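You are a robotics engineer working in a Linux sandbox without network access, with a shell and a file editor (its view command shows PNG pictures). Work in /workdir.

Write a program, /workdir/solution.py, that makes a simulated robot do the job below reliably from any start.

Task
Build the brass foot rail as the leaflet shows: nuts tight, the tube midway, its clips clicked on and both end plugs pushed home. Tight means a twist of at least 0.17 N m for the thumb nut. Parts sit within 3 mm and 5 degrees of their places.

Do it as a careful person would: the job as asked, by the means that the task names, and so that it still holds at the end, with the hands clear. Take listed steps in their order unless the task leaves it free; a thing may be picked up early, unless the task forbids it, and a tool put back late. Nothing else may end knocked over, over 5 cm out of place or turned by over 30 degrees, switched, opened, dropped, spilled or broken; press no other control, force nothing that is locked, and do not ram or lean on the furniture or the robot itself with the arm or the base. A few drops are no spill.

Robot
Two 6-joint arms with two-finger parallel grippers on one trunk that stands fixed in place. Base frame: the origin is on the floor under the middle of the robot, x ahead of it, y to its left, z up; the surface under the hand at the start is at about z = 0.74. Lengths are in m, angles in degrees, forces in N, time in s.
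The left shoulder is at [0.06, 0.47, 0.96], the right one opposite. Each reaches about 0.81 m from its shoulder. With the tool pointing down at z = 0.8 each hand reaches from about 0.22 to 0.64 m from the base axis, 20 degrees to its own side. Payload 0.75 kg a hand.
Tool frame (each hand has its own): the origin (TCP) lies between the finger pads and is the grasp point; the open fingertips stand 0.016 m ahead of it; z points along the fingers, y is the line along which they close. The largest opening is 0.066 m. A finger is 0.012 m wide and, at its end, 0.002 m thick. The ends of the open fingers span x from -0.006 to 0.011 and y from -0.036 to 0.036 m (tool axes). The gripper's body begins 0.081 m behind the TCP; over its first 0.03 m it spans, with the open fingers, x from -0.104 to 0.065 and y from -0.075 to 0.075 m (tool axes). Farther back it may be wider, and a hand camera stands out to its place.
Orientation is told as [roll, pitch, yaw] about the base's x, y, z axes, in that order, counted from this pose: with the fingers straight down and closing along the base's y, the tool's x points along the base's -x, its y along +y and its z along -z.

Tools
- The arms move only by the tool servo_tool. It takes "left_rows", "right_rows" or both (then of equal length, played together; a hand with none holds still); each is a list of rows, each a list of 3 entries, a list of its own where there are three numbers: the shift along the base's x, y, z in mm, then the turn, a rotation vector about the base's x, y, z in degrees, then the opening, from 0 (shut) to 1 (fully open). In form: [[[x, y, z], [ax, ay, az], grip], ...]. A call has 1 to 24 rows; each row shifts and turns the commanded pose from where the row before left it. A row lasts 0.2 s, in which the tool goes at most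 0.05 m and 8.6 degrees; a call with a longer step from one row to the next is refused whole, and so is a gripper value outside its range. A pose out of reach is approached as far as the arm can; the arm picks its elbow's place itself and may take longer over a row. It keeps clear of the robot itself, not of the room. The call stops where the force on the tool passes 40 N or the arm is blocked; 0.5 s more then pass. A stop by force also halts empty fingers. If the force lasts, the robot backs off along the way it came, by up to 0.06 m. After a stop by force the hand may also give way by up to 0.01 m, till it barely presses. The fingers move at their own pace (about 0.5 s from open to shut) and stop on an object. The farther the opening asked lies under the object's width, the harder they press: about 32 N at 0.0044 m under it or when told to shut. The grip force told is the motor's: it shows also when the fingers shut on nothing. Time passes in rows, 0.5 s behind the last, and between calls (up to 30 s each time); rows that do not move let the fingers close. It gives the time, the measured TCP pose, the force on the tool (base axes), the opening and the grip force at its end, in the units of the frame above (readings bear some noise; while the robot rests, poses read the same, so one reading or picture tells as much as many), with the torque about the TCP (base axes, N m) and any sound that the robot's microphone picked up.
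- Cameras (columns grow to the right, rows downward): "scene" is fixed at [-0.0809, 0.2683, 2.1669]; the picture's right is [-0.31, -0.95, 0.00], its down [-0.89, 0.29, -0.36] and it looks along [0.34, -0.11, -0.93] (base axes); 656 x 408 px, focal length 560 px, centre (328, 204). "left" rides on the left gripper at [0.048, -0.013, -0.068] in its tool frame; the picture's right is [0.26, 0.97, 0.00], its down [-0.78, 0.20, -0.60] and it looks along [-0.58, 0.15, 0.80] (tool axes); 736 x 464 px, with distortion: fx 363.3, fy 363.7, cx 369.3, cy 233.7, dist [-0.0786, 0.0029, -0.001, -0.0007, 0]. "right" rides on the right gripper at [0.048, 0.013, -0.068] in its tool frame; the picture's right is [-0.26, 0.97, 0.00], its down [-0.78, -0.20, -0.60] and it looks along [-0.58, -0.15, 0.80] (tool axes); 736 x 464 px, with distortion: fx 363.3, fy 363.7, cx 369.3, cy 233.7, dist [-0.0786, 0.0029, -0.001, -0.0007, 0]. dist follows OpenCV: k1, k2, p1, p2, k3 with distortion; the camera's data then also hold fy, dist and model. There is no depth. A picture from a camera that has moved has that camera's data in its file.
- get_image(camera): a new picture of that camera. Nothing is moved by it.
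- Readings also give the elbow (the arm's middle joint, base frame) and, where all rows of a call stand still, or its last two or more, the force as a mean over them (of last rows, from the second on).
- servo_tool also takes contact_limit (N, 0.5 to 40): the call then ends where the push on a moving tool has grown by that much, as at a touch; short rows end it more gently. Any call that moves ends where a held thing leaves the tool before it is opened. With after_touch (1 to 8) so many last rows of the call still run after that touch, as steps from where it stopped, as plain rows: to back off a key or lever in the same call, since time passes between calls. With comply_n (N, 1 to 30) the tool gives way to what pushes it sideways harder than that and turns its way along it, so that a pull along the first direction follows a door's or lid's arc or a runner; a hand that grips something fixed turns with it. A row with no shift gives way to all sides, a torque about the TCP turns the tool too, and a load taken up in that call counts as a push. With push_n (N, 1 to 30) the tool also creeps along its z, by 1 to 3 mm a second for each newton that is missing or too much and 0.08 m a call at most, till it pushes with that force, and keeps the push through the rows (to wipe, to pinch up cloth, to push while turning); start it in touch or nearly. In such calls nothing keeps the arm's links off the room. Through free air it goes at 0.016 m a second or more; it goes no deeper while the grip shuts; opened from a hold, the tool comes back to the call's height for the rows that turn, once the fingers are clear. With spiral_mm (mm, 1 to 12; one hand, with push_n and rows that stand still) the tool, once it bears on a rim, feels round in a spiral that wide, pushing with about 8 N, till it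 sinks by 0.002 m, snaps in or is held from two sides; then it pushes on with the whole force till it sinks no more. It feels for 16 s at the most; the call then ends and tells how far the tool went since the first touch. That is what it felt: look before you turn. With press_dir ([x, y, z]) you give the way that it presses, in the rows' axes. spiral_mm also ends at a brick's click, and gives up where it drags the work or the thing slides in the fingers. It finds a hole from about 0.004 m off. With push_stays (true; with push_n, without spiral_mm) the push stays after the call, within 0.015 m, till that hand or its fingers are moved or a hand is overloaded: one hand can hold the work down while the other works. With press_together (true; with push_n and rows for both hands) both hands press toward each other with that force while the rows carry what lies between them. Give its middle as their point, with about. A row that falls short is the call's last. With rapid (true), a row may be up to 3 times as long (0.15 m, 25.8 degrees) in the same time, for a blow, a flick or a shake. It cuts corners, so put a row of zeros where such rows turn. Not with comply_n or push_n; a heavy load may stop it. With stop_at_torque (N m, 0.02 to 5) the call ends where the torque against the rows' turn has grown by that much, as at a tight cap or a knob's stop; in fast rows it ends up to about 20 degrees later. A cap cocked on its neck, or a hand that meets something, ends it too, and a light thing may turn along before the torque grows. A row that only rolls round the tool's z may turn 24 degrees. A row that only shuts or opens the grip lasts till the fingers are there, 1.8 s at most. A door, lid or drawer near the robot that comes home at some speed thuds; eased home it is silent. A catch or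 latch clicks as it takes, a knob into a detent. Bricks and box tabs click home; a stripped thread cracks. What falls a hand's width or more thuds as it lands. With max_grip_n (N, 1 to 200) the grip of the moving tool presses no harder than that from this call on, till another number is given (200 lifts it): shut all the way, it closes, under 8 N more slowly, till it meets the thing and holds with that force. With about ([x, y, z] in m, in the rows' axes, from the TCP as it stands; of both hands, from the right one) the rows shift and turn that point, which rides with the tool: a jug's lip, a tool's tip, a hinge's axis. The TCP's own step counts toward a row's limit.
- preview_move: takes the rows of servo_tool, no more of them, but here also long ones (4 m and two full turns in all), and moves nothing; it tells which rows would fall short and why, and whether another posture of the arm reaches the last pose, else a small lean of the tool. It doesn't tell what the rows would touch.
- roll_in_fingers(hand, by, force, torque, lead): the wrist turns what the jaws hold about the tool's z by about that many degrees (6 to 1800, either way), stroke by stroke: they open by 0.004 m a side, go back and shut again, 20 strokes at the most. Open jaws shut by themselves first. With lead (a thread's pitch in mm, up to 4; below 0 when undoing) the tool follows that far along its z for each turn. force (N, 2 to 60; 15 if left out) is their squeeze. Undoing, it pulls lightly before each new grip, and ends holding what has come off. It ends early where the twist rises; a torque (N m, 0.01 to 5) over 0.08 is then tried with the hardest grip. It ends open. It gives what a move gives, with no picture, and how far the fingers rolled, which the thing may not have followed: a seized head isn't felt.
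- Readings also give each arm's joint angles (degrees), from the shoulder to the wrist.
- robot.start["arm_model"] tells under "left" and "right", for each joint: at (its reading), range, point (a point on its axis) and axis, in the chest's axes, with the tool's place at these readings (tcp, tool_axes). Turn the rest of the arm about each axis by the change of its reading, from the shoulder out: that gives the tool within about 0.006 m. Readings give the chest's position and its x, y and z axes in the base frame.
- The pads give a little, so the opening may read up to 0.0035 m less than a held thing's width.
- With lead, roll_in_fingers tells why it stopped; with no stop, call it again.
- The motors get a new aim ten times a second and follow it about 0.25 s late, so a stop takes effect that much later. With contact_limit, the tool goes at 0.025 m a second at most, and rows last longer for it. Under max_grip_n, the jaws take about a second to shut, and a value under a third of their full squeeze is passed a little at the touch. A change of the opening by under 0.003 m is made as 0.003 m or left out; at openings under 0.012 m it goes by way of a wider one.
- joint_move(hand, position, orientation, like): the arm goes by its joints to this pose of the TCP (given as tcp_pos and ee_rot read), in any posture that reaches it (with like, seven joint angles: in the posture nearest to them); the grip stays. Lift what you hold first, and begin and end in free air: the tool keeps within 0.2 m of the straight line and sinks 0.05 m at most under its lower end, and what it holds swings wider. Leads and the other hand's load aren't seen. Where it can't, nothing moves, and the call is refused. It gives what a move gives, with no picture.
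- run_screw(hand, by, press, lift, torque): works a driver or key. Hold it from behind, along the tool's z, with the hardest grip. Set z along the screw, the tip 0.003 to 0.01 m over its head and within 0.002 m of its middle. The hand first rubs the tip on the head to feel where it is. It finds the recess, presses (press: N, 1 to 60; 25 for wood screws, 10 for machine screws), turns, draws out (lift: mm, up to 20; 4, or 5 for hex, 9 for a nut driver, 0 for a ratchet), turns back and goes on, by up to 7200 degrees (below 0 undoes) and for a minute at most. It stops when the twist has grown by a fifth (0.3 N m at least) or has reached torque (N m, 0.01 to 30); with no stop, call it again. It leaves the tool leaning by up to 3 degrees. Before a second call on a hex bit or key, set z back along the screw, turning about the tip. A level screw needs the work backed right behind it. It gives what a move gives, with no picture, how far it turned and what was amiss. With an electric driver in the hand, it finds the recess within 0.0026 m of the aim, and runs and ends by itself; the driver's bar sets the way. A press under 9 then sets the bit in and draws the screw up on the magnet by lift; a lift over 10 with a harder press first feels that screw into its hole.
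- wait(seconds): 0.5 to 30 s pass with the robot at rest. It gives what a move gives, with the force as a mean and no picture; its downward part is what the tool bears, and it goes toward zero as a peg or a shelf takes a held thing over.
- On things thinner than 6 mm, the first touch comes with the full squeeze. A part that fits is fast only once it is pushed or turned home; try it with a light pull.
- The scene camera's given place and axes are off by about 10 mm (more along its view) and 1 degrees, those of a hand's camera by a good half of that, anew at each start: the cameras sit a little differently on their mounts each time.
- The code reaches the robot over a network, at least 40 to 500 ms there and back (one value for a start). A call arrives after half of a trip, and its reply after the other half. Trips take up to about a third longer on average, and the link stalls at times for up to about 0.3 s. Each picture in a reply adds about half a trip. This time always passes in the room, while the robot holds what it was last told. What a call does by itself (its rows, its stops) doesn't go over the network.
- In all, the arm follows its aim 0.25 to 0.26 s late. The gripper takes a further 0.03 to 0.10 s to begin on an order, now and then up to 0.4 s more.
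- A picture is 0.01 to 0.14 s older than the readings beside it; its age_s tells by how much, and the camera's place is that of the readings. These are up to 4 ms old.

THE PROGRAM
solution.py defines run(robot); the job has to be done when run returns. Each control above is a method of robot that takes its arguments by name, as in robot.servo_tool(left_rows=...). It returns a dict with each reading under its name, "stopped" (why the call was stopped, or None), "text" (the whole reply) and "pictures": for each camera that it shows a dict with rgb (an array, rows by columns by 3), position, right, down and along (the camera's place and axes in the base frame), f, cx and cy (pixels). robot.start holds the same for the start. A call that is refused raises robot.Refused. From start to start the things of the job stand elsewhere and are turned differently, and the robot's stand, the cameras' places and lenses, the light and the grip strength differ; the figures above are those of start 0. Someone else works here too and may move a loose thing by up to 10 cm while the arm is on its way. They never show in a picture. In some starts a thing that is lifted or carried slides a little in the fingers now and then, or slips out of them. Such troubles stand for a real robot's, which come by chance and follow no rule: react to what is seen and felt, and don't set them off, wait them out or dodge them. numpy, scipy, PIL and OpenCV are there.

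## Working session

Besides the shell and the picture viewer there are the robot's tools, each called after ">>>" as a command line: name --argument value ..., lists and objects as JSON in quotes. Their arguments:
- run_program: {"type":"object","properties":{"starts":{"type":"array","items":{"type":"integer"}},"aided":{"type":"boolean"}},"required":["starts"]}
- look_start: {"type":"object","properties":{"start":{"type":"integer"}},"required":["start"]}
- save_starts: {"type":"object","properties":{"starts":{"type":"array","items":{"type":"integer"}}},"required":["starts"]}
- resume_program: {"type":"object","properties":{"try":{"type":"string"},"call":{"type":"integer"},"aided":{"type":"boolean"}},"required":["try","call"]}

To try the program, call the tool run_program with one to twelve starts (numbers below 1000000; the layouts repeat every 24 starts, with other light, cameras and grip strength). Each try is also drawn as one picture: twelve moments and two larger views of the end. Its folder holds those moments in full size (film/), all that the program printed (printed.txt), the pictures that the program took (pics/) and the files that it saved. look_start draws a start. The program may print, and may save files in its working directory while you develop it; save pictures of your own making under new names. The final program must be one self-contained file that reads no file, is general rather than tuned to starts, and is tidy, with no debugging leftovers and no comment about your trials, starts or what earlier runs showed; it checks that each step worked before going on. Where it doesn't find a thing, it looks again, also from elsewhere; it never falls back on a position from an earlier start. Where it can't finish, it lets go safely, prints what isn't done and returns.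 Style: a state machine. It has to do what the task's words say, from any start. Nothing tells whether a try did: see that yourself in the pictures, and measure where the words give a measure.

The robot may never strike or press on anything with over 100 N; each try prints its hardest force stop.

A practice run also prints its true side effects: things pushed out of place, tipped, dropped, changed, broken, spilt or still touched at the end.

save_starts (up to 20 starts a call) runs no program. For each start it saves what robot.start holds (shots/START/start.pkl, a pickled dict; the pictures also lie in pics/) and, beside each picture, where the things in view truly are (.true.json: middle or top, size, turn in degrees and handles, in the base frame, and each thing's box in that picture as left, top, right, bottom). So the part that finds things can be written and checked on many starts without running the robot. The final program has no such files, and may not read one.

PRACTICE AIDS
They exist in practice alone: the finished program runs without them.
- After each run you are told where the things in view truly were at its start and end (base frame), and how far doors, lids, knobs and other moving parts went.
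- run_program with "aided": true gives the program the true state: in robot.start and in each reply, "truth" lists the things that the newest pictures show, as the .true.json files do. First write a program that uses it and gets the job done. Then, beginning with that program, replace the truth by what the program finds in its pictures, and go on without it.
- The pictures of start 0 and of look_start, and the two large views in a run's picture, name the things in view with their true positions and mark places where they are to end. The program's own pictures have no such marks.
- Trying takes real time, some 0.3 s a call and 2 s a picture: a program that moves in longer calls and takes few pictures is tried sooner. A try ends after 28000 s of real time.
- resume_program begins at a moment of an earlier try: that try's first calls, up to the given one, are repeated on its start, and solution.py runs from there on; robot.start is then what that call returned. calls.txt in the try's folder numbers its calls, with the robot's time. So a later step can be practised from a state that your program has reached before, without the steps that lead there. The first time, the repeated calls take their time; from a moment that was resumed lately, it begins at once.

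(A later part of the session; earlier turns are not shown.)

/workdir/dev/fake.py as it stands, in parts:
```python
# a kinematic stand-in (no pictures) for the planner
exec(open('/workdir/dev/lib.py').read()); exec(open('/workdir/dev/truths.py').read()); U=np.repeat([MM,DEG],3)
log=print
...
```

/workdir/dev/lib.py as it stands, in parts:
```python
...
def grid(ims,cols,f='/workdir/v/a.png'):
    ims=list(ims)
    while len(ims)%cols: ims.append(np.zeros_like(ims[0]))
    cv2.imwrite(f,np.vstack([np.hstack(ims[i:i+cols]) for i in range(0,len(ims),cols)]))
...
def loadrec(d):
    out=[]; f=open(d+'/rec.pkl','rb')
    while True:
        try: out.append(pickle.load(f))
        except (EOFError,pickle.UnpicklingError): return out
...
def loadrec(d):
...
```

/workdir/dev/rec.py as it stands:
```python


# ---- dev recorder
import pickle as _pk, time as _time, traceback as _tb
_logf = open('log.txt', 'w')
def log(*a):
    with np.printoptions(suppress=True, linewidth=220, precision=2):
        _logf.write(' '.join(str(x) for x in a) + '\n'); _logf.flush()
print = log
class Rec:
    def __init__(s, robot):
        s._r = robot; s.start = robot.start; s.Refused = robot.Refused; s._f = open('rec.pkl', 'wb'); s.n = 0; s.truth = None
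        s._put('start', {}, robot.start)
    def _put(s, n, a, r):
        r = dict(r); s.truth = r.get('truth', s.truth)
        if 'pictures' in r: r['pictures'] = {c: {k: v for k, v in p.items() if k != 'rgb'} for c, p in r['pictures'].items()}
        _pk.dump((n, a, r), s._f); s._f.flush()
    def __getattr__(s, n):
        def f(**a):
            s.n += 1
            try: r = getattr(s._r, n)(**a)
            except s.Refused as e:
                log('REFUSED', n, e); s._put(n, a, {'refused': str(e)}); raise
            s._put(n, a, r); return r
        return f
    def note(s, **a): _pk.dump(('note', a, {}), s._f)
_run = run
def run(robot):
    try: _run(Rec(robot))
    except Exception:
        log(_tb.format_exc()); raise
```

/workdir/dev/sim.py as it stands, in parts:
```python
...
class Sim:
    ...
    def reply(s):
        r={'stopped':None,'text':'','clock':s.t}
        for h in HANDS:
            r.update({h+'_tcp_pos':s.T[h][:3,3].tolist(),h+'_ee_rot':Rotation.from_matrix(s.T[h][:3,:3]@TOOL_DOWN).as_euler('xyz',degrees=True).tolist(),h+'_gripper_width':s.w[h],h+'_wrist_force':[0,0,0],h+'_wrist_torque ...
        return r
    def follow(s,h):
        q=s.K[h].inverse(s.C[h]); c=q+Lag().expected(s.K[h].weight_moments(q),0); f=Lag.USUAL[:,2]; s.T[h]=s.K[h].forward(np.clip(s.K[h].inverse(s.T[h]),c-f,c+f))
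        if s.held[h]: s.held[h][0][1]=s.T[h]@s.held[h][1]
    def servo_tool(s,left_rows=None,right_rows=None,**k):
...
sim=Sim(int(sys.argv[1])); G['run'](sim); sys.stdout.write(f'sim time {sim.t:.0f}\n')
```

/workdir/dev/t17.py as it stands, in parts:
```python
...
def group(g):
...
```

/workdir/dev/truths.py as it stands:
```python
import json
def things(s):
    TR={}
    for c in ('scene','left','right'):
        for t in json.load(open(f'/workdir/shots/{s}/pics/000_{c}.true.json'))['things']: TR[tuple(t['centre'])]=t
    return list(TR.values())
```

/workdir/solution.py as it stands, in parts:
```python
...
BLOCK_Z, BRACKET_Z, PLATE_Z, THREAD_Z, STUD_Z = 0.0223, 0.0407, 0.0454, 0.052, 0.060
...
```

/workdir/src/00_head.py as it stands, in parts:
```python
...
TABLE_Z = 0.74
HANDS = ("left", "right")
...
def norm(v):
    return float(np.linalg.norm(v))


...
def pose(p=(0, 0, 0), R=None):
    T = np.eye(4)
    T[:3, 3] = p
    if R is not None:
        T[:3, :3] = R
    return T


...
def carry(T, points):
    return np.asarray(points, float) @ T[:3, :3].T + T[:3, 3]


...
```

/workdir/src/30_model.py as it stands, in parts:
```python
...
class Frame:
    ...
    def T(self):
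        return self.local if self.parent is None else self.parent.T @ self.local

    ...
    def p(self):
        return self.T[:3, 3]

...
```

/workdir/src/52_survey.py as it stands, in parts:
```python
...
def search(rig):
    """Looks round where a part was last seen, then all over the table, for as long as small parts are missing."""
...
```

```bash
            place.finished = tube.finished and max(seams) < 1.5 * MM
        if not plugs[0].finished:
            raise Trouble("the tube is not midway, or a plug is not home")
        return "choose"

    def recover(self):
        rig = self.rig
        for arm in rig.arms:
            free_hand(rig, arm)
        return "find_parts" if self.places else "find_board"

    def leave(self):
        for arm in self.rig.arms:
            free_hand(self.rig, arm)
        park(self.rig, *self.rig.arms)
        return None

    def step(self, state):
        try:
            return getattr(self, state)()
        except (Trouble, self.rig.robot.Refused) as trouble:
            print(f"{state}: {trouble}")
            self.setbacks += 1
            return "recover" if self.setbacks < 8 else "leave" if self.setbacks < 11 else None

    def report(self):
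        left = [place.kind for place in self.places if not place.finished] if self.places else list(KIT)
        print("not done: " + ", ".join(left) if left else "the foot rail is built")


def free_hand(rig, arm):
    """Draws a hand back from whatever it is at, and sets down what it holds."""
    if arm.held is not None:
        rig.glide(arm, shifted(arm.T, EZ * 0.02), push=0 * EZ)
        put_aside(rig, arm)
    elif rig.room().finger_gap(arm.T, arm.width) < 0.015:
        rig.glide(arm, backed(arm.T, 0.05), push=0 * EZ)


def run(robot):
    job, state = Job(robot), "find_board"
    while state:
        state = job.step(state)
    job.report()
EOF
python3 - <<'EOF'
def sub(f,*pairs):
    s=open(f).read()
    for a,b in pairs:
        assert s.count(a)==1,(f,a,s.count(a)); s=s.replace(a,b)
    open(f,'w').write(s)
sub('/workdir/src/55_plan.py',("def best_hook(arm, room, point, stances):","def best_hook(arm, room, point, stances, easiest=30):"),("0.2 * abs(lean - 30 * DEG)","0.2 * abs(lean - easiest * DEG) + 0.1 * abs(swing)"))
EOF
cp dev/aided.py dev/old_aided.py
cat > dev/aided.py <<'EOF'


import time, pickle, zlib, base64, io
U = np.repeat([MM, DEG], 3)
KIND={'oak block':'block','rail bracket':'bracket','brass tube':'tube','end plug':'plug','thumb nut':'nut','saddle clip':'clip'}
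def truth_near(rig,kind,p,r=.03):
    return [(t['centre'],t['yaw'],t.get('tilt'),t['foot_top_z']) for t in (rig.robot.truth or ()) if KIND.get(t['name'])==kind and np.hypot(t['centre'][0]-p[0],t['centre'][1]-p[1])<r]
class _P(pickle.Pickler):
    def persistent_id(s,o):
        if isinstance(o,type) and o.__name__ in ('Job','Rig','Arm','Frame','Part','Model','Place','Hold','Linkage','Lag'): return ('C',o.__name__)
        if isinstance(o,Shape): return ('S',[k for k,v in SHAPES.items() if v is o][0])
        if isinstance(o,Rec): return ('R',0)
def save_state(job,state):
    rig=job.rig; rig.reply={k:v for k,v in rig.reply.items() if k not in ('pictures','truth')}
    b=io.BytesIO(); _P(b).dump((job,state,rig.robot.n)); open(f'state_{rig.robot.n}.pkl','wb').write(zlib.compress(b.getvalue()))
def load_state(robot,blob):
    class L(pickle.Unpickler):
        def persistent_load(s,i): return {'C':globals(),'S':SHAPES,'R':[robot]}[i[0]][i[1]]
    job,state,robot.n=L(io.BytesIO(zlib.decompress(blob))).load(); return job,state
def drive(job,state,until=lambda job,state:False):
    while state and not until(job,state):
        if state!='choose':
            save_state(job,state); log(f'== {state} {job.place.kind+str(job.places.index(job.place)) if job.place else ""} call {job.rig.robot.n} clock {job.rig.reply["clock"]:.0f} cpu {time.process_time():.0f} n {len(job.rig.model.x)}')
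        state=job.step(state)
    if state: save_state(job,state); log('== end at',state,'call',job.rig.robot.n)
    return state
def begin(robot):
    return load_state(robot,base64.b85decode(STATE)) if 'STATE' in globals() else (Job(robot),'find_board')
def run(robot):
    job,state=begin(robot); drive(job,state); job.report()
EOF
cat > dev/build.py <<'EOF'
# build.py final | build.py [state=runs/.../state_x.pkl] [exp.py ...]
import sys,glob,base64
parts=[open(f).read() for f in sorted(glob.glob('/workdir/src/*.py'))]
if sys.argv[1:]!=['final']:
    parts.append(open('/workdir/dev/aided.py').read())
    for a in sys.argv[1:]:
        if a.startswith('state='): parts.append('STATE=%r\n'%base64.b85encode(open(a[6:],'rb').read()))
        else: parts.append(open(a).read())
    parts.append(open('/workdir/dev/rec.py').read())
open('/workdir/solution.py','w').write(''.join(parts))
EOF
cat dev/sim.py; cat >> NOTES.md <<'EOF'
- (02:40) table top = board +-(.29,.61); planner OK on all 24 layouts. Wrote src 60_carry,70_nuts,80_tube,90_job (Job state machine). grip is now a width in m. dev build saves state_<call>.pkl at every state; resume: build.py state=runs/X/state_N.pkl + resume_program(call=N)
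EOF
```

```text
# crude stand-in robot: kinematics + flat rendering, only to catch crashes.  python3 dev/sim.py START
import sys,os,pickle,json,runpy,numpy as np,cv2
os.makedirs('/tmp/sim',exist_ok=True); os.chdir('/tmp/sim')
G=runpy.run_path('/workdir/solution.py'); globals().update({k:v for k,v in G.items() if not k.startswith('__')}); exec(open('/workdir/dev/truths.py').read())
COL={TABLE:(165,140,105),WALNUT:(100,80,78),OAK:(215,165,105),BRASS:(170,130,55),STEEL:(140,142,148),BLACK:(45,45,48),ANY:(50,40,30),PAPER:(240,240,240)}
class Sim:
    class Refused(Exception): pass
    def __init__(s,n):
        s.start=st=pickle.load(open(f'/workdir/shots/{n}/start.pkl','rb')); s.truth=st['truth']=things(n); s.t=0
        s.K={h:Linkage(st['arm_model'][h],np.array([0,0,.96])) for h in HANDS}
        s.T={h:pose(st[h+'_tcp_pos'],Rotation.from_euler('xyz',st[h+'_ee_rot'],degrees=True).as_matrix()@TOOL_DOWN) for h in HANDS}; s.C=dict(s.T); s.w={h:.066 for h in HANDS}; s.held={h:None for h in HANDS}
        s.mount={h:inv(s.T[h])@camera_pose(st['pictures'][h]) for h in HANDS}
        s.B=[[KIND[t['name']],truepose(t)] for t in s.truth if t['name'] in KIND]; tb=[b for b in s.B if b[0]=='tube'][0][1]
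        s.B.append(['board',flat_pose(tb[0,3]+.18,tb[1,3],.74,np.pi/2)])
    def reply(s):
        r={'stopped':None,'text':'','clock':s.t}
        for h in HANDS:
            r.update({h+'_tcp_pos':s.T[h][:3,3].tolist(),h+'_ee_rot':Rotation.from_matrix(s.T[h][:3,:3]@TOOL_DOWN).as_euler('xyz',degrees=True).tolist(),h+'_gripper_width':s.w[h],h+'_wrist_force':[0,0,0],h+'_wrist_torque':[0,0,0],h+'_joint angles':[0]*7,h+'_grasp_force':0})
        return r
    def follow(s,h):
        q=s.K[h].inverse(s.C[h]); c=q+Lag().expected(s.K[h].weight_moments(q),0); f=Lag.USUAL[:,2]; s.T[h]=s.K[h].forward(np.clip(s.K[h].inverse(s.T[h]),c-f,c+f))
        if s.held[h]: s.held[h][0][1]=s.T[h]@s.held[h][1]
    def servo_tool(s,left_rows=None,right_rows=None,**k):
        for h,rows in zip(HANDS,(left_rows,right_rows)):
            assert rows is None or 1<=len(rows)<=24
            for d,a,g in rows or ():
                assert norm(d)<=50 and (norm(a)<=(25.8 if k.get('rapid') else 8.6) or norm(a)<=24 and norm(d)<1e-3) and 0<=g<=1,(d,a,g)
                s.C[h]=moved(s.C[h],np.r_[np.array(d)*MM,np.array(a)*DEG]); s.follow(h); w=g*.066
                if s.held[h] and w>s.w[h]+.001: s.held[h]=None
                if not s.held[h]:
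                    s.w[h]=w
                    for b in s.B[:-1]:
                        L=inv(s.T[h])@b[1]; P=carry(L,SHAPES[b[0]].points); P=P[(np.abs(P[:,0]-.004)<.04)&(np.abs(P[:,2]-.004)<.02)&(np.abs(P[:,1])<.034)]
                        if len(P) and SHAPES[b[0]].distance(carry(inv(L),[PAD]))[0]<.01 and np.ptp(P[:,1])>w: s.held[h]=(b,L); s.w[h]=np.ptp(P[:,1])-.0015; break
        s.t+=.6+.2*len(left_rows or right_rows); return s.reply()
    def joint_move(s,hand,position,orientation,like=None):
        s.C[hand]=pose(position,Rotation.from_euler('xyz',orientation,degrees=True).as_matrix()@TOOL_DOWN); s.follow(hand); s.t+=1; return s.reply()
    def wait(s,seconds): s.t+=seconds; return s.reply()
    def roll_in_fingers(s,**k): return s.reply()
    def get_image(s,camera):
        d=dict(s.start['pictures'][camera]); T=camera_pose(d) if camera=='scene' else s.T[camera]@s.mount[camera]; pic=Picture(d,None)
        im=np.zeros(d['rgb'].shape,np.uint8); im[:]=COL[TABLE]; L=unit(np.array([.3,.4,.8]))
        bodies=sorted(s.B,key=lambda b:(b[0]!='board',b[1][2,3]))+([] if camera=='scene' else [[k,s.T[camera]@pose(EY*sg*s.w[camera]/2)] for k,sg in(('finger+',1),('finger-',-1))])
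        for k,B in bodies:
            S=SHAPES[k]; P=carry(inv(T)@B,S.triangles.reshape(-1,3)); px=pic.project(P).clip(-3000,3000).reshape(-1,3,2); P=P.reshape(-1,3,3); n=unit(np.cross(P[:,1]-P[:,0],P[:,2]-P[:,0]))
            for i in np.argsort(-P[:,:,2].mean(1)-9*(np.arange(len(P))<12)):
                if n[i]@P[i,0]<0 and P[i,:,2].min()>.004: cv2.fillConvexPoly(im,np.round(px[i]*16).astype(np.int32),(np.array(COL[S.stuff[i]])*(.75+.3*(T[:3,:3]@n[i])@L)).tolist(),cv2.LINE_8,4)
        d.update(rgb=cv2.GaussianBlur(im,(0,0),.8),position=T[:3,3],right=T[:3,0],down=T[:3,1],along=T[:3,2]); s.t+=.2
        return {'pictures':{camera:d},'truth':s.truth}
sim=Sim(int(sys.argv[1])); G['run'](sim); sys.stdout.write(f'sim time {sim.t:.0f}\n')
```

```bash
cd /workdir && python3 - <<'EOF'
s=open('dev/sim.py').read()
s=s.replace('''        s.t+=.6+.2*len(left_rows or right_rows); return s.reply()''','''        s.t+=.6+.2*len(left_rows or right_rows); r=s.reply()
        for h,rows in zip(HANDS,(left_rows,right_rows)):
            if rows and 'stop_at_torque' in k and s.held[h]:
                b=s.held[h][0]; s.held[h]=None; s.n=getattr(s,'n',0)+1; b[1]=pose([*min((carry(s.B[-1][1],(x,0,0))[:2] for x in STUD_X),key=lambda p:norm(p-b[1][:2,3])),TABLE_Z+PLATE_Z])
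                r['stopped']='torque'; s.C[h]=s.C0[h]; s.follow(h); r={**s.reply(),'stopped':'torque'}
            if rows and s.w[h]<.002:
                for b in s.B:
                    if b[0]=='clip' and norm(carry(b[1],(0,0,.034))-carry(s.T[h],(0,0,.015)))<.008: r['heard']='snap'; b[1][2,3]=TABLE_Z+AXIS_Z-CLIP_AXIS
                    if b[0]=='plug' and b[1][2,3]>.8 and norm(carry(b[1],(0,0,.045))-carry(s.T[h],(0,0,.015)))<.008: b[1][1,3]=s.B[-1][1][1,3]+np.sign(b[1][1,2])*(TUBE_HALF-SPIGOT)
        return r''').replace("    def servo_tool(s,left_rows=None,right_rows=None,**k):\n","    def servo_tool(s,left_rows=None,right_rows=None,**k):\n        s.C0=dict(s.C)\n")
s=s.replace("if s.held[h] and w>s.w[h]+.001: s.held[h]=None","if s.held[h] and w>s.w[h]+.001: s.held[h]=None\n                if s.held[h] and s.held[h][0][0]=='tube' and h=='left': s.held[h][0][1]=s.T[h]@s.held[h][1]")
open('dev/sim.py','w').write(s)
EOF
python3 dev/build.py && time timeout 550 python3 dev/sim.py 9 2>&1 | tail -5; grep -v '^    stroke\|^  at\|^  width\|^  hold\|^  settled\|^  entered\|^  new\|^  home' /tmp/sim/log.txt | cut -c1-170 | tail -60
```

```text
    sim=Sim(int(sys.argv[1])); G['run'](sim); sys.stdout.write(f'sim time {sim.t:.0f}\n')
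  File "/workdir/dev/sim.py", line 13, in __init__
    s.B=[[KIND[t['name']],truepose(t)] for t in s.truth if t['name'] in KIND]; tb=[b for b in s.B if b[0]=='tube'][0][1]
                          ^^^^^^^^
NameError: name 'truepose' is not defined
real	0m2.545s
user	0m1.431s
sys	0m0.113s
```

```bash
cd /workdir && sed -i "s|^COL=|def truepose(t): return flat_pose(t['centre'][0],t['centre'][1],t['foot_top_z'][0],t['yaw']*DEG+(np.pi/2 if t['name']=='brass tube' else 0))\nCOL=|" dev/sim.py; time timeout 550 python3 dev/sim.py 9 2>&1 | tail -5; grep -v '^    stroke\|^  at\|^  width\|^  hold\|^  settled\|^  entered\|^  new\|^  home' /tmp/sim/log.txt | cut -c1-170 | tail -40
```

```text
sim time 133
  check block [('board', 0.36), ('block', 0.58)] [-2.19 -0.27  4.17] 0.5442469096283586
insert: the block is not in its place
== recover block0 call 85 clock 110 cpu 38 n 152
== find_parts block0 call 85 clock 110 cpu 38 n 152
== clear block0 call 85 clock 110 cpu 38 n 152
== fetch block0 call 85 clock 110 cpu 42 n 152
leg block [ 0.46 -0.12  0.77] right 0 50 2.9 None
  approach block right 0.85 [-1.85 -1.05  0.02 -0.08 -0.17 -0.16]
== insert block0 call 92 clock 118 cpu 45 n 152
  miss [ 1.57 -1.71 30.96] 0.536381591965653 want 29.699999999999996
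  check block [('board', 0.35), ('block', 0.52)] [-0.55 -1.27 -0.71] 0.42011691276091684
== fetch block1 call 103 clock 129 cpu 46 n 152
fetch: no block can be picked up
== recover block1 call 103 clock 129 cpu 47 n 152
== find_parts block1 call 103 clock 129 cpu 47 n 152
== clear block1 call 103 clock 129 cpu 47 n 152
== fetch block1 call 103 clock 129 cpu 51 n 152
fetch: no block can be picked up
== recover block1 call 103 clock 129 cpu 52 n 152
== find_parts block1 call 103 clock 129 cpu 52 n 152
== clear block1 call 103 clock 129 cpu 52 n 152
== fetch block1 call 103 clock 129 cpu 56 n 152
fetch: no block can be picked up
== recover block1 call 103 clock 129 cpu 57 n 152
== find_parts block1 call 103 clock 129 cpu 57 n 152
== clear block1 call 103 clock 129 cpu 57 n 152
== fetch block1 call 103 clock 129 cpu 61 n 152
fetch: no block can be picked up
== recover block1 call 103 clock 129 cpu 62 n 152
== find_parts block1 call 103 clock 129 cpu 62 n 152
== clear block1 call 103 clock 129 cpu 62 n 152
== fetch block1 call 103 clock 129 cpu 66 n 152
fetch: no block can be picked up
== recover block1 call 103 clock 129 cpu 66 n 152
== find_parts block1 call 103 clock 129 cpu 66 n 152
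== clear block1 call 103 clock 129 cpu 66 n 152
== fetch block1 call 103 clock 129 cpu 71 n 152
fetch: no block can be picked up
== leave block1 call 103 clock 129 cpu 71 n 152
not done: block, bracket, bracket, nut, nut, nut, nut, tube, clip, clip, plug, plug
real	1m4.474s
user	1m10.994s
sys	0m0.386s
```

>>> run_program --starts '[9,2,10]' --aided true

```text
start 9: the program ran to its end; ended at 282 s after 196 calls; force stops 0; side effects: rail bracket0 is still touched; picture: runs/029_start9/film.png
truly, at the start (base frame, m): oak block middle [0.392, 0.429, 0.749], turned 0.0 degrees; rail bracket middle [0.635, -0.364, 0.766], turned 103.0 degrees; oak block middle [0.372, 0.273, 0.749], turned -91.0 degrees; rail bracket middle [0.306, -0.294, 0.766], turned 120.0 degrees; brass tube middle [0.28, 0.02, 0.771], turned 180.0 degrees; end plug middle [0.499, -0.29, 0.762], turned -101.0 degrees; end plug middle [0.315, -0.42, 0.762], turned -88.0 degrees; thumb nut middle [0.229, 0.016, 0.746], turned -89.0 degrees; thumb nut middle [0.333, -0.052, 0.746], turned 180.0 degrees; thumb nut middle [0.386, -0.043, 0.746], turned -55.0 degrees; thumb nut middle [0.527, -0.344, 0.746], turned -105.0 degrees; saddle clip middle [0.449, 0.285, 0.757], turned -25.0 degrees; saddle clip middle [0.562, 0.336, 0.757], turned 148.0 degrees; leaflet middle [0.689, 0.015, 0.873], turned -94.0 degrees
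truly, at the end (base frame, m): oak block middle [0.46, -0.114, 0.771], turned 89.0 degrees; rail bracket middle [0.206, -0.023, 0.795], turned 90.0 degrees; oak block middle [0.459, 0.156, 0.771], turned -90.0 degrees; rail bracket middle [0.459, -0.116, 0.807], turned 90.0 degrees; brass tube middle [0.28, 0.02, 0.771], turned 180.0 degrees; end plug middle [0.499, -0.29, 0.762], turned -101.0 degrees; end plug middle [0.315, -0.42, 0.762], turned -88.0 degrees; thumb nut middle [0.229, 0.016, 0.746], turned -89.0 degrees; thumb nut middle [0.333, -0.052, 0.746], turned 180.0 degrees; thumb nut middle [0.386, -0.043, 0.746], turned -55.0 degrees; thumb nut middle [0.527, -0.344, 0.746], turned -105.0 degrees; saddle clip middle [0.449, 0.285, 0.757], turned -25.0 degrees; saddle clip middle [0.562, 0.336, 0.757], turned 148.0 degrees

start 2: the program ran to its end; ended at 2246 s after 1056 calls; force stops 1, the hardest at 40 N; side effects: none; picture: runs/029_start2/film.png
truly, at the start (base frame, m): oak block middle [0.326, 0.455, 0.749], turned 113.0 degrees; rail bracket middle [0.449, -0.229, 0.766], turned 75.0 degrees; oak block middle [0.502, 0.378, 0.749], turned 70.0 degrees; rail bracket middle [0.328, -0.254, 0.766], turned 72.0 degrees; brass tube middle [0.33, 0.07, 0.771], turned 180.0 degrees; end plug middle [0.581, -0.042, 0.762], turned -64.0 degrees; end plug middle [0.449, -0.358, 0.762], turned -28.0 degrees; thumb nut middle [0.266, 0.194, 0.746], turned -82.0 degrees; thumb nut middle [0.275, -0.018, 0.746], turned 13.0 degrees; thumb nut middle [0.576, 0.133, 0.746], turned 53.0 degrees; thumb nut middle [0.387, 0.011, 0.746], turned 61.0 degrees; saddle clip middle [0.427, 0.212, 0.757], turned 56.0 degrees; saddle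 clip middle [0.671, 0.495, 0.757], turned -96.0 degrees; leaflet middle [0.779, 0.119, 0.873], turned -97.0 degrees
truly, at the end (base frame, m): oak block middle [0.509, -0.064, 0.771], turned -90.0 degrees; rail bracket middle [0.509, -0.065, 0.807], turned 90.0 degrees; oak block middle [0.509, 0.206, 0.771], turned -90.0 degrees; rail bracket middle [0.509, 0.206, 0.807], turned -90.0 degrees; brass tube middle [0.33, 0.07, 0.771], turned 180.0 degrees; end plug middle [0.47, -0.446, 0.762], turned 131.0 degrees; end plug middle [0.449, -0.358, 0.762], turned -28.0 degrees; thumb nut middle [0.51, 0.155, 0.792], turned -170.0 degrees; thumb nut middle [0.51, -0.115, 0.792], turned 8.0 degrees; thumb nut middle [0.608, 0.15, 0.746], turned 60.0 degrees; thumb nut middle [0.51, -0.015, 0.792], turned 126.0 degrees; saddle clip middle [0.427, 0.212, 0.757], turned 56.0 degrees; saddle clip middle [0.671, 0.495, 0.757], turned -96.0 degrees

start 10: the program ran to its end; ended at 8486 s after 5455 calls; force stops 1, the hardest at 57 N; side effects: none; picture: runs/029_start10/film.png
truly, at the start (base frame, m): oak block middle [0.407, 0.362, 0.749], turned 87.0 degrees; rail bracket middle [0.644, -0.363, 0.766], turned 140.0 degrees; oak block middle [0.503, 0.306, 0.749], turned -96.0 degrees; rail bracket middle [0.392, -0.36, 0.766], turned -115.0 degrees; brass tube middle [0.43, -0.03, 0.771], turned 180.0 degrees; end plug middle [0.683, -0.202, 0.762], turned -1.0 degrees; end plug middle [0.63, -0.519, 0.762], turned 93.0 degrees; thumb nut middle [0.568, 0.215, 0.746], turned -159.0 degrees; thumb nut middle [0.496, -0.199, 0.746], turned -153.0 degrees; thumb nut middle [0.503, 0.2, 0.746], turned -27.0 degrees; thumb nut middle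 [0.51, -0.086, 0.746], turned -22.0 degrees; saddle clip middle [0.699, 0.307, 0.757], turned -172.0 degrees; saddle clip middle [0.699, 0.473, 0.757], turned 130.0 degrees
truly, at the end (base frame, m): oak block middle [0.609, -0.166, 0.771], turned 90.0 degrees; rail bracket middle [0.61, -0.166, 0.807], turned 90.0 degrees; oak block middle [0.61, 0.106, 0.771], turned -90.0 degrees; rail bracket middle [0.609, 0.106, 0.807], turned -90.0 degrees; brass tube middle [0.43, -0.03, 0.771], turned 180.0 degrees; end plug middle [0.497, -0.482, 0.762], turned 101.0 degrees; end plug middle [0.63, -0.519, 0.762], turned 93.0 degrees; thumb nut middle [0.568, 0.215, 0.746], turned -159.0 degrees; thumb nut middle [0.61, -0.115, 0.792], turned -49.0 degrees; thumb nut middle [0.503, 0.2, 0.746], turned -27.0 degrees; thumb nut middle [0.61, -0.215, 0.792], turned -99.0 degrees; saddle clip middle [0.699, 0.307, 0.757], turned -172.0 degrees; saddle clip middle [0.699, 0.473, 0.757], turned 130.0 degrees
```

```bash
cd /workdir; cut -c1-190 runs/029_start9/log.txt | grep -v '^  at\|^  new' | head -120
```

```text
== find_board  call 0 clock 0 cpu 1 n 56
fingers left [0.81 0.71] [ 2.12  2.92 -0.21  0.2  -0.09 -0.41]
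fingers right [0.74 0.72] [ 5.52  1.8  -6.07 -0.59  0.3   0.11]
from above [('leaflet', 0.87), ('board', 0.78), ('tube', 0.54)]
== find_parts  call 24 clock 33 cpu 10 n 152
search ['nut']
search ['nut']
search ['nut']
search ['nut']
search ['nut']
search ['nut']
search ['nut']
  gone nut [ 0.52 -0.36  0.74] 0.5 0.35082957
search ['nut']
search ['nut']
search ['nut']
search ['nut']
search ['nut']
search ['nut']
search ['nut']
search ['nut']
search ['nut']
search ['nut']
search ['nut']
== clear  call 70 clock 97 cpu 22 n 158
== fetch block0 call 70 clock 97 cpu 26 n 158
leg block [0.4  0.42 0.74] left 40 50 5.9 None
  approach block left 0.71 [-0.5   0.1   0.   -0.   -0.01 -0.11]
  width 0.0495 [ 0.41 -0.17  0.35 -0.09  0.17  0.05]
  hold [('block', 0.64)] [ 0.26 -0.23  0.58  0.71 -0.4   0.3 ] width 0.0495
== insert block0 call 80 clock 118 cpu 28 n 158
  hold [('block', 0.5), ('board', 0.47)] [ 0.34  0.07 -0.26 -0.18  0.64 -0.26] width 0.0495
  hold [('block', 0.55), ('board', 0.49)] [ 0.11 -0.08  0.04  0.13  0.07  0.04] width 0.0495
  settled False [ 0.13 -1.18 41.89 -0.11 -0.23 -0.16]
  entered [ 1.35 -2.74 38.94 -0.65 -0.63 -0.15]
  hold [('block', 0.45), ('board', 0.53)] [ 0.06  0.02 -0.08  0.06 -0.02  0.09] width 0.0495
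  miss [-2.84 -2.05 39.12] 1.0106951609102415 want 29.699999999999996
  hold [('block', 0.5), ('board', 0.48)] [ 0.06 -0.02 -0.    0.02  0.09 -0.  ] width 0.0495
  settled True [-0.08  0.25 41.94 -0.04 -0.23  0.1 ]
  entered [ 0.39 -0.91 32.05 -0.01 -0.16 -0.06]
  hold [('block', 0.46), ('board', 0.56)] [-0.06  0.   -0.    0.09 -0.09  0.13] width 0.0495
  miss [-0.53 -0.99 32.15] 0.28522677954177755 want 29.699999999999996
  home [ 0.13 -0.41  0.33  0.46 -0.59 -0.57]
  check block [('board', 0.66), ('block', 0.61)] [ 0.5  -0.38  0.71] 0.669903057540572
== fetch block1 call 102 clock 148 cpu 30 n 158
leg block [0.38 0.27 0.74] left 0 50 0.6 None
  approach block left 0.74 [-0.03  0.2   0.05  0.   -0.   -0.05]
  width 0.0493 [-0.46  0.05 -0.82  0.19 -0.02 -0.6 ]
  hold [('block', 0.59)] [-0.96  0.17  0.04 -0.04 -0.15 -0.59] width 0.0493
== insert block1 call 113 clock 168 cpu 32 n 158
  hold [('block', 0.57), ('board', 0.71)] [ 0.01 -0.06  0.    0.12 -0.01  0.01] width 0.0493
  hold [('block', 0.5), ('board', 0.69)] [ 0.14  0.01 -0.08  0.01  0.   -0.01] width 0.0493
  settled True [-0.16  0.37 40.64 -0.05  0.15  0.04]
  entered [-0.56  1.02 28.77  0.35  0.09 -0.03]
  hold [('block', 0.55), ('board', 0.67)] [-0.04 -0.   -0.01  0.05  0.12  0.02] width 0.0493
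  miss [ 1.58  0.2  29.28] 0.5315914533821922 want 29.699999999999996
  home [-0.6   1.06  0.15  0.36  0.12 -0.07]
  check block [('board', 0.73), ('block', 0.55)] [1.14 0.85 0.32] 0.27773200500836065
== fetch bracket2 call 127 clock 186 cpu 33 n 158
leg bracket [ 0.3  -0.3   0.74] right 0 24 0.0 None
  approach bracket right 0.65 [ 0.04 -0.03 -0.01 -0.01  0.    0.27]
  width 0.0238 [ 0.19 -0.58  0.05 -0.16  0.1  -0.04]
  hold [('bracket', 0.66)] [ 1.04 -0.18 -0.43  0.11 -0.16  0.03] width 0.0238
== insert bracket2 call 135 clock 199 cpu 34 n 158
  hold [('bracket', 0.58), ('board', 0.68), ('block', 0.61)] [ 0.07 -0.   -0.23  0.04  0.08  0.07] width 0.0238
  hold [('bracket', 0.57), ('board', 0.72), ('block', 0.61)] [-0.03  0.02  0.08  0.   -0.09 -0.  ] width 0.0238
  settled True [ 0.02  0.46 23.18  0.1   0.23  0.3 ]
  entered [ 1.48  2.36 18.54  0.52 -0.57  0.37]
  hold [('bracket', 0.59), ('board', 0.69), ('block', 0.6)] [ 0.34 -0.46 -0.2   0.88  0.72  0.03] width 0.0238
  miss [ 1.6  -1.68 18.75] 0.46946116485186984 want 11.29999999999999
  hold [('bracket', 0.61), ('board', 0.67), ('block', 0.59)] [-0.03 -0.06  0.03  0.06 -0.07 -0.  ] width 0.0238
  settled True [-0.56 -0.33 22.45 -0.02  0.02  0.01]
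  entered [-0.34 -0.37 11.3  -0.    0.03 -0.03]
  hold [('bracket', 0.56), ('board', 0.69), ('block', 0.58)] [ 0.06 -0.   -0.05  0.04  0.08  0.04] width 0.0238
  miss [-0.41  0.25 11.19] 0.11526673100018238 want 11.29999999999999
  home [-0.57 -0.76 -0.12 -0.    0.01  0.09]
  check bracket [('board', 0.69), ('bracket', 0.62), ('block', 0.63)] [-0.87 -0.14 -0.61] 0.3092835397669718
== fetch bracket3 call 156 clock 226 cpu 36 n 158
leg bracket [ 0.63 -0.38  0.74] right -12 24 3.2 [0.2  0.03 0.74]
  approach bracket right 0.63 [-0.53  0.24  0.01 -0.   -0.01  0.04]
  width 0.0238 [ 1.98 -0.23  1.34 -0.02 -0.54 -0.26]
  hold [('bracket', 0.61)] [-0.87 -0.19 -0.53  0.15  0.28 -0.02] width 0.0238
  hold [('bracket', 0.07)] [0. 0. 0. 0. 0. 0.] width 0.026
  hold [('bracket', 0.08)] [0. 0. 0. 0. 0. 0.] width 0.026
fetch: the bracket can't be made out in the fingers
== recover bracket3 call 166 clock 244 cpu 38 n 158
  hold [('bracket', 0.1)] [0. 0. 0. 0. 0. 0.] width 0.0238
  hold [('bracket', 0.1)] [0. 0. 0. 0. 0. 0.] width 0.0238
recover: the bracket can't be made out in the fingers
== recover bracket3 call 169 clock 252 cpu 38 n 158
  hold [('bracket', 0.04)] [0. 0. 0. 0. 0. 0.] width 0.0238
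  hold [('bracket', 0.04)] [0. 0. 0. 0. 0. 0.] width 0.0238
recover: the bracket can't be made out in the fingers
== recover bracket3 call 172 clock 255 cpu 39 n 158
  hold [('bracket', 0.06)] [0. 0. 0. 0. 0. 0.] width 0.0238
  hold [('bracket', 0.05)] [0. 0. 0. 0. 0. 0.] width 0.0238
recover: the bracket can't be made out in the fingers
== recover bracket3 call 175 clock 258 cpu 39 n 158
  hold [('bracket', 0.05)] [0. 0. 0. 0. 0. 0.] width 0.0238
  hold [('bracket', 0.05)] [0. 0. 0. 0. 0. 0.] width 0.0238
recover: the bracket can't be made out in the fingers
== recover bracket3 call 178 clock 262 cpu 40 n 158
  hold [('bracket', 0.05)] [0. 0. 0. 0. 0. 0.] width 0.0238
  hold [('bracket', 0.05)] [0. 0. 0. 0. 0. 0.] width 0.0238
recover: the bracket can't be made out in the fingers
== recover bracket3 call 181 clock 265 cpu 40 n 158
  hold [('bracket', 0.05)] [0. 0. 0. 0. 0. 0.] width 0.0238
  hold [('bracket', 0.05)] [0. 0. 0. 0. 0. 0.] width 0.0238
recover: the bracket can't be made out in the fingers
== recover bracket3 call 184 clock 268 cpu 41 n 158
  hold [('bracket', 0.07)] [0. 0. 0. 0. 0. 0.] width 0.0238
  hold [('bracket', 0.07)] [0. 0. 0. 0. 0. 0.] width 0.0238
recover: the bracket can't be made out in the fingers
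== leave bracket3 call 187 clock 272 cpu 42 n 158
  hold [('bracket', 0.05)] [0. 0. 0. 0. 0. 0.] width 0.0238
  hold [('bracket', 0.05)] [0. 0. 0. 0. 0. 0.] width 0.0238
leave: the bracket can't be made out in the fingers
== leave bracket3 call 190 clock 275 cpu 42 n 158
  hold [('bracket', 0.07)] [0. 0. 0. 0. 0. 0.] width 0.0238
  hold [('bracket', 0.07)] [0. 0. 0. 0. 0. 0.] width 0.0238
```

```bash
cd /workdir && cat > dev/pic.py <<'EOF'
# pic.py rundir call [call...]: pictures taken at or just before those calls
exec(open('/workdir/dev/lib.py').read())
d=sys.argv[1]; R=[e for e in loadrec(d) if e[0]!='note']; ims=[]; sc=float([a for a in sys.argv if a[0]=='x'][0][1:]) if any(a[0]=='x' for a in sys.argv) else .7
import re
m=re.search(r'call (\d+)',open(d+'/log.txt').read()); off=int(m.group(1))
for c in [int(a) for a in sys.argv[2:] if a[0]!='x']:
    k=max(i for i,e in enumerate(R) if i+off<=c and e[0]=='get_image'); cam,p=list(R[k][2]['pictures'].items())[0]
    im=cv2.resize(cv2.rotate(cv2.imread(p['file']),cv2.ROTATE_180),(int(736*sc),int(464*sc)),interpolation=cv2.INTER_AREA); cv2.putText(im,f'{k+off} {cam}',(5,15),0,.5,(0,0,255)); ims.append(im)
grid(ims,min(len(ims),int(1600/736/sc)))
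EOF
python3 dev/pic.py runs/029_start9 163 166 169; grep -v '^  at\|^  new\|^  hold\|^  width\|^    stroke\|^  approach\|^  home' runs/029_start2/log.txt | cut -c1-170 | head -130
```

```text
== find_board  call 0 clock 0 cpu 1 n 56
fingers left [0.81 0.76] [ 3.59  1.99 -3.11  0.11 -0.25 -0.1 ]
fingers right [0.67 0.79] [ 6.21 -1.78  2.62  0.29  0.05 -0.09]
from above [('leaflet', 0.83), ('tube', 0.52), ('board', 0.72)]
== find_parts  call 24 clock 31 cpu 9 n 152
== clear  call 24 clock 31 cpu 9 n 152
clearing Leg plug [ 0.59 -0.04  0.74] right 5.0
  put down [-1.3   2.03  0.4   0.14  0.14 -0.49]
== clear  call 42 clock 66 cpu 14 n 152
clearing Drag nut [0.58 0.13 0.74] left 1.6
  hooked [ 0.4   0.53 -1.5   0.32 -0.32 -0.3 ]
  drawn [-4.06 -3.42 -1.33  0.55 -0.03 -1.12]
== find_parts  call 51 clock 96 cpu 29 n 152
== clear  call 51 clock 96 cpu 29 n 152
== fetch block0 call 51 clock 96 cpu 32 n 152
leg block [0.33 0.45 0.74] left 40 50 4.6 None
== insert block0 call 58 clock 110 cpu 33 n 152
  settled True [-0.52 -0.16 40.74  0.1   0.05 -0.26]
  entered [-0.97 -0.18 28.24 -0.34  0.13  0.15]
  miss [ 0.17  0.72 28.04] 0.38238735378346317 want 29.699999999999996
  check block [('board', 0.74), ('block', 0.62)] [0.16 0.23 0.84] 0.26830818381347527
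== fetch block1 call 70 clock 128 cpu 34 n 152
leg block [0.51 0.38 0.74] left 0 50 0.6 None
== insert block1 call 79 clock 141 cpu 36 n 152
  settled True [ 0.14 -0.42 42.1   0.02  0.09 -0.28]
  entered [ 2.46 -1.75 37.72 -0.43 -0.65 -0.31]
  miss [-1.46 -2.31 37.73] 0.8144272208359224 want 29.699999999999996
  settled True [-0.3  -0.08 41.02 -0.1   0.18 -0.04]
  entered [ 0.59 -0.19 30.87 -0.15 -0.14 -0.07]
  miss [-0.13 -0.51 31.38] 0.2978533043437975 want 29.699999999999996
  check block [('board', 0.72), ('block', 0.61)] [0.76 0.71 0.22] 0.2190957021458222
== fetch bracket2 call 99 clock 166 cpu 37 n 152
leg bracket [ 0.46 -0.23  0.74] right -24 24 0.8 None
== insert bracket2 call 110 clock 182 cpu 38 n 152
  settled False [-0.95 -1.31 21.48 -0.27  0.23  0.08]
  entered [ 0.1  -1.    9.67 -0.55 -0.14  0.11]
  miss [-0.85  0.7   9.65] 1.5194667579922614 want 11.29999999999999
  check bracket [('board', 0.66), ('bracket', 0.64), ('block', 0.59)] [ 0.27  0.44 -0.19] 0.3313047347315115
== fetch bracket3 call 126 clock 202 cpu 40 n 152
leg bracket [ 0.34 -0.26  0.74] right 0 24 3.2 [0.26 0.03 0.74]
  put down [-1.32 -1.34 -0.2  -0.22  0.13 -0.09]
== fetch bracket3 call 142 clock 227 cpu 43 n 152
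leg bracket [0.25 0.03 0.74] left 0 24 0.0 None
== insert bracket3 call 151 clock 244 cpu 44 n 152
  settled True [ 0.53  0.4  22.41 -0.   -0.09 -0.21]
  entered [ 0.67  0.1  11.64 -0.16 -0.32 -0.13]
  miss [-0.29 -0.82 11.41] 0.4068831894783707 want 11.29999999999999
  check bracket [('board', 0.75), ('block', 0.68), ('bracket', 0.72)] [1.07 0.68 0.18] 0.28045649230327097
== fetch nut4 call 163 clock 260 cpu 45 n 152
leg nut [ 0.28 -0.02  0.74] right -12 22 0.2 None
== insert nut4 call 171 clock 274 cpu 48 n 152
  settled True [ 0.27  0.2  17.68 -0.18  0.02  0.24]
  entered [ 2.03  2.23 13.82  0.69 -0.65 -0.09]
  miss [ 2.29 -2.07 13.64] 0.8732378155830863 want 7.600000000000001
  settled True [ 0.08  0.59 18.23  0.13 -0.1   0.01]
  entered [ 0.    0.03  7.17  0.1  -0.11 -0.04]
  miss [ 0.14 -0.19  6.87] 0.03457726109103584 want 7.600000000000001
  check nut [('board', 0.7), ('bracket', 0.67), ('block', 0.65), ('nut', 0.52)] [-0.07  0.09  6.39] 0.19701279748105938
== fasten nut4 call 188 clock 294 cpu 50 n 152
stroke right -12 324 450 1.4
  check nut [('board', 0.64), ('bracket', 0.68), ('block', 0.68), ('nut', 0.54)] [-0.13 -0.13  6.12] 0.26717570003068863
  height 6.1 turns 0.0 firm 0 limit 0.2 [([0.51, -0.115, 0.798], 28.0, 0, [0.792, 0.804])]
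  check nut [('board', 0.62), ('bracket', 0.67), ('block', 0.68), ('nut', 0.55)] [-0.23 -0.17  3.44] 0.3211665858998417
  height 3.4 turns 2.8 firm 0 limit 0.2 [([0.51, -0.115, 0.795], 108.0, 0, [0.789, 0.801])]
fasten: the fingers missed the nut
== recover nut4 call 219 clock 366 cpu 52 n 152
== find_parts nut4 call 220 clock 368 cpu 52 n 152
== clear nut4 call 220 clock 368 cpu 52 n 152
== fasten nut4 call 220 clock 368 cpu 54 n 152
stroke right -12 324 450 1.4
  check nut [('board', 0.64), ('bracket', 0.67), ('block', 0.65), ('nut', 0.53)] [-0.33 -0.29  3.88] 0.41188602509323624
  height 3.9 turns 0.0 firm 0 limit 0.2 [([0.51, -0.115, 0.795], 174.0, 0, [0.789, 0.801])]
  check nut [('board', 0.65), ('bracket', 0.66), ('block', 0.68), ('nut', 0.49)] [-0.41 -0.23  1.12] 0.4070878305318558
  height 1.1 turns 2.8 firm 0 limit 0.2 [([0.51, -0.115, 0.793], -108.0, 0, [0.787, 0.799])]
  STOP stopped in row 1 (right hand): the force on the tool passed its limit at 40 N (the readings are from after the stop); the commanded pose is now the measured one
fasten: the fingers missed the nut
== recover nut4 call 251 clock 440 cpu 56 n 152
== find_parts nut4 call 252 clock 442 cpu 56 n 152
== clear nut4 call 252 clock 442 cpu 56 n 152
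== fasten nut4 call 252 clock 442 cpu 57 n 152
stroke right -12 324 450 1.4
  check nut [('board', 0.66), ('bracket', 0.69), ('block', 0.67), ('nut', 0.5)] [-0.36 -0.25  1.1 ] 0.6176557675078689
  height 1.1 turns 0.0 firm 0 limit 0.2 [([0.51, -0.115, 0.793], -98.0, 0, [0.787, 0.799])]
  STOP stopped in row 4 (right hand): the torque grew by the amount asked; the commanded pose is now the measured one
  check nut [('board', 0.63), ('bracket', 0.69), ('block', 0.67), ('nut', 0.51)] [-0.2  -0.27  0.29] 0.8574770927358527
  height 0.3 turns 0.73 firm 1 limit 0.2 [([0.51, -0.115, 0.792], 8.0, 0, [0.786, 0.798])]
  STOP stopped in row 5 (right hand): the torque grew by the amount asked; the commanded pose is now the measured one
  check nut [('board', 0.63), ('bracket', 0.68), ('block', 0.7), ('nut', 0.5)] [-0.2  -0.28  0.25] 1.17059027978736
  height 0.2 turns 0.77 firm 2 limit 0.2 [([0.51, -0.115, 0.792], 8.0, 0, [0.786, 0.798])]
  STOP stopped in row 5 (right hand): the torque grew by the amount asked; the commanded pose is now the measured one
  check nut [('board', 0.65), ('bracket', 0.69), ('block', 0.68), ('nut', 0.5)] [-0.34 -0.3   0.34] 1.4407323862557582
  height 0.3 turns 0.8 firm 3 limit 0.2 [([0.51, -0.115, 0.792], 8.0, 0, [0.786, 0.798])]
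== fetch nut5 call 287 clock 491 cpu 60 n 152
leg nut [0.39 0.01 0.74] left -24 22 0.9 None
== insert nut5 call 295 clock 509 cpu 62 n 152
  settled False [-0.42 -0.85 17.25 -0.1  -0.   -0.11]
  entered [ 0.82 -2.46 13.51 -0.65 -0.47 -0.28]
  miss [-2.48 -0.75 13.42] 0.7546189703487202 want 7.600000000000001
  settled True [-0.36  0.12 17.21  0.19  0.04 -0.17]
  entered [ 0.38 -0.15  7.72 -0.14 -0.22 -0.22]
  miss [ 0.18 -0.19  7.74] 0.15314330253635258 want 7.600000000000001
  check nut [('board', 0.71), ('nut', 0.53), ('bracket', 0.7), ('block', 0.69), ('nut', 0.21)] [ 0.06 -0.22  5.74] 0.1455268104121104
== fasten nut5 call 318 clock 536 cpu 65 n 152
stroke left -30 93 183 2.5
  check nut [('board', 0.55), ('nut', 0.5), ('bracket', 0.64), ('block', 0.59), ('nut', 0.56)] [ 0.14 -0.21  5.87] 0.15809368391947132
  height 5.9 turns 0.0 firm 0 limit 0.2 [([0.51, -0.015, 0.798], 152.0, 0, [0.792, 0.804])]
  check nut [('board', 0.57), ('nut', 0.49), ('bracket', 0.69), ('block', 0.62), ('nut', 0.54)] [ 0.16 -0.18  3.33] 0.22269663456910255
  height 3.3 turns 2.52 firm 0 limit 0.2 [([0.51, -0.015, 0.795], -44.0, 0, [0.789, 0.801])]
  check nut [('board', 0.6), ('nut', 0.48), ('bracket', 0.71), ('block', 0.67), ('nut', 0.54)] [ 0.12 -0.3   0.67] 0.36409049231528445
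  height 0.7 turns 5.03 firm 0 limit 0.2 [([0.51, -0.015, 0.793], 126.0, 0, [0.787, 0.799])]
  STOP stopped in row 8 (left hand): the torque grew by the amount asked; the commanded pose is now the measured one
  check nut [('board', 0.64), ('nut', 0.46), ('bracket', 0.67), ('block', 0.65), ('nut', 0.54)] [ 0.13 -0.2  -0.19] 0.5957798108152961
  height -0.2 turns 6.04 firm 1 limit 0.2 [([0.51, -0.015, 0.792], 132.0, 0, [0.786, 0.798])]
  STOP stopped in row 4 (left hand): the held thing left the tool; the commanded pose is now the measured one
fasten: the fingers missed the nut
== recover nut5 call 430 clock 737 cpu 69 n 152
== find_parts nut5 call 431 clock 738 cpu 69 n 152
== clear nut5 call 431 clock 738 cpu 69 n 152
== fasten nut5 call 431 clock 738 cpu 70 n 152
stroke left -30 93 183 2.5
  check nut [('board', 0.54), ('nut', 0.45), ('bracket', 0.65), ('block', 0.64), ('nut', 0.52)] [ 0.12 -0.3  -0.28] 0.8554655410544033
  height -0.3 turns 0.0 firm 0 limit 0.2 [([0.51, -0.015, 0.792], 132.0, 0, [0.786, 0.798])]
  STOP stopped in row 8 (left hand): the torque grew by the amount asked; the commanded pose is now the measured one
  check nut [('board', 0.53), ('nut', 0.57), ('bracket', 0.65), ('block', 0.62), ('nut', 0.55)] [ 0.17 -0.29 -0.29] 1.128039121862872
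  height -0.3 turns 0.25 firm 1 limit 0.2 [([0.51, -0.015, 0.792], 132.0, 0, [0.786, 0.798])]
  STOP stopped in row 8 (left hand): the torque grew by the amount asked; the commanded pose is now the measured one
  check nut [('board', 0.54), ('nut', 0.52), ('bracket', 0.64), ('block', 0.62), ('nut', 0.55)] [ 0.1  -0.26 -0.28] 1.2929781002558396
  height -0.3 turns 0.74 firm 1 limit 0.2 [([0.51, -0.015, 0.792], 130.0, 0, [0.786, 0.798])]
  STOP stopped in row 5 (left hand): the torque grew by the amount asked; the commanded pose is now the measured one
  check nut [('board', 0.54), ('nut', 0.54), ('bracket', 0.65), ('block', 0.62), ('nut', 0.57)] [ 0.31 -0.34 -0.3 ] 1.3221633954795609
```

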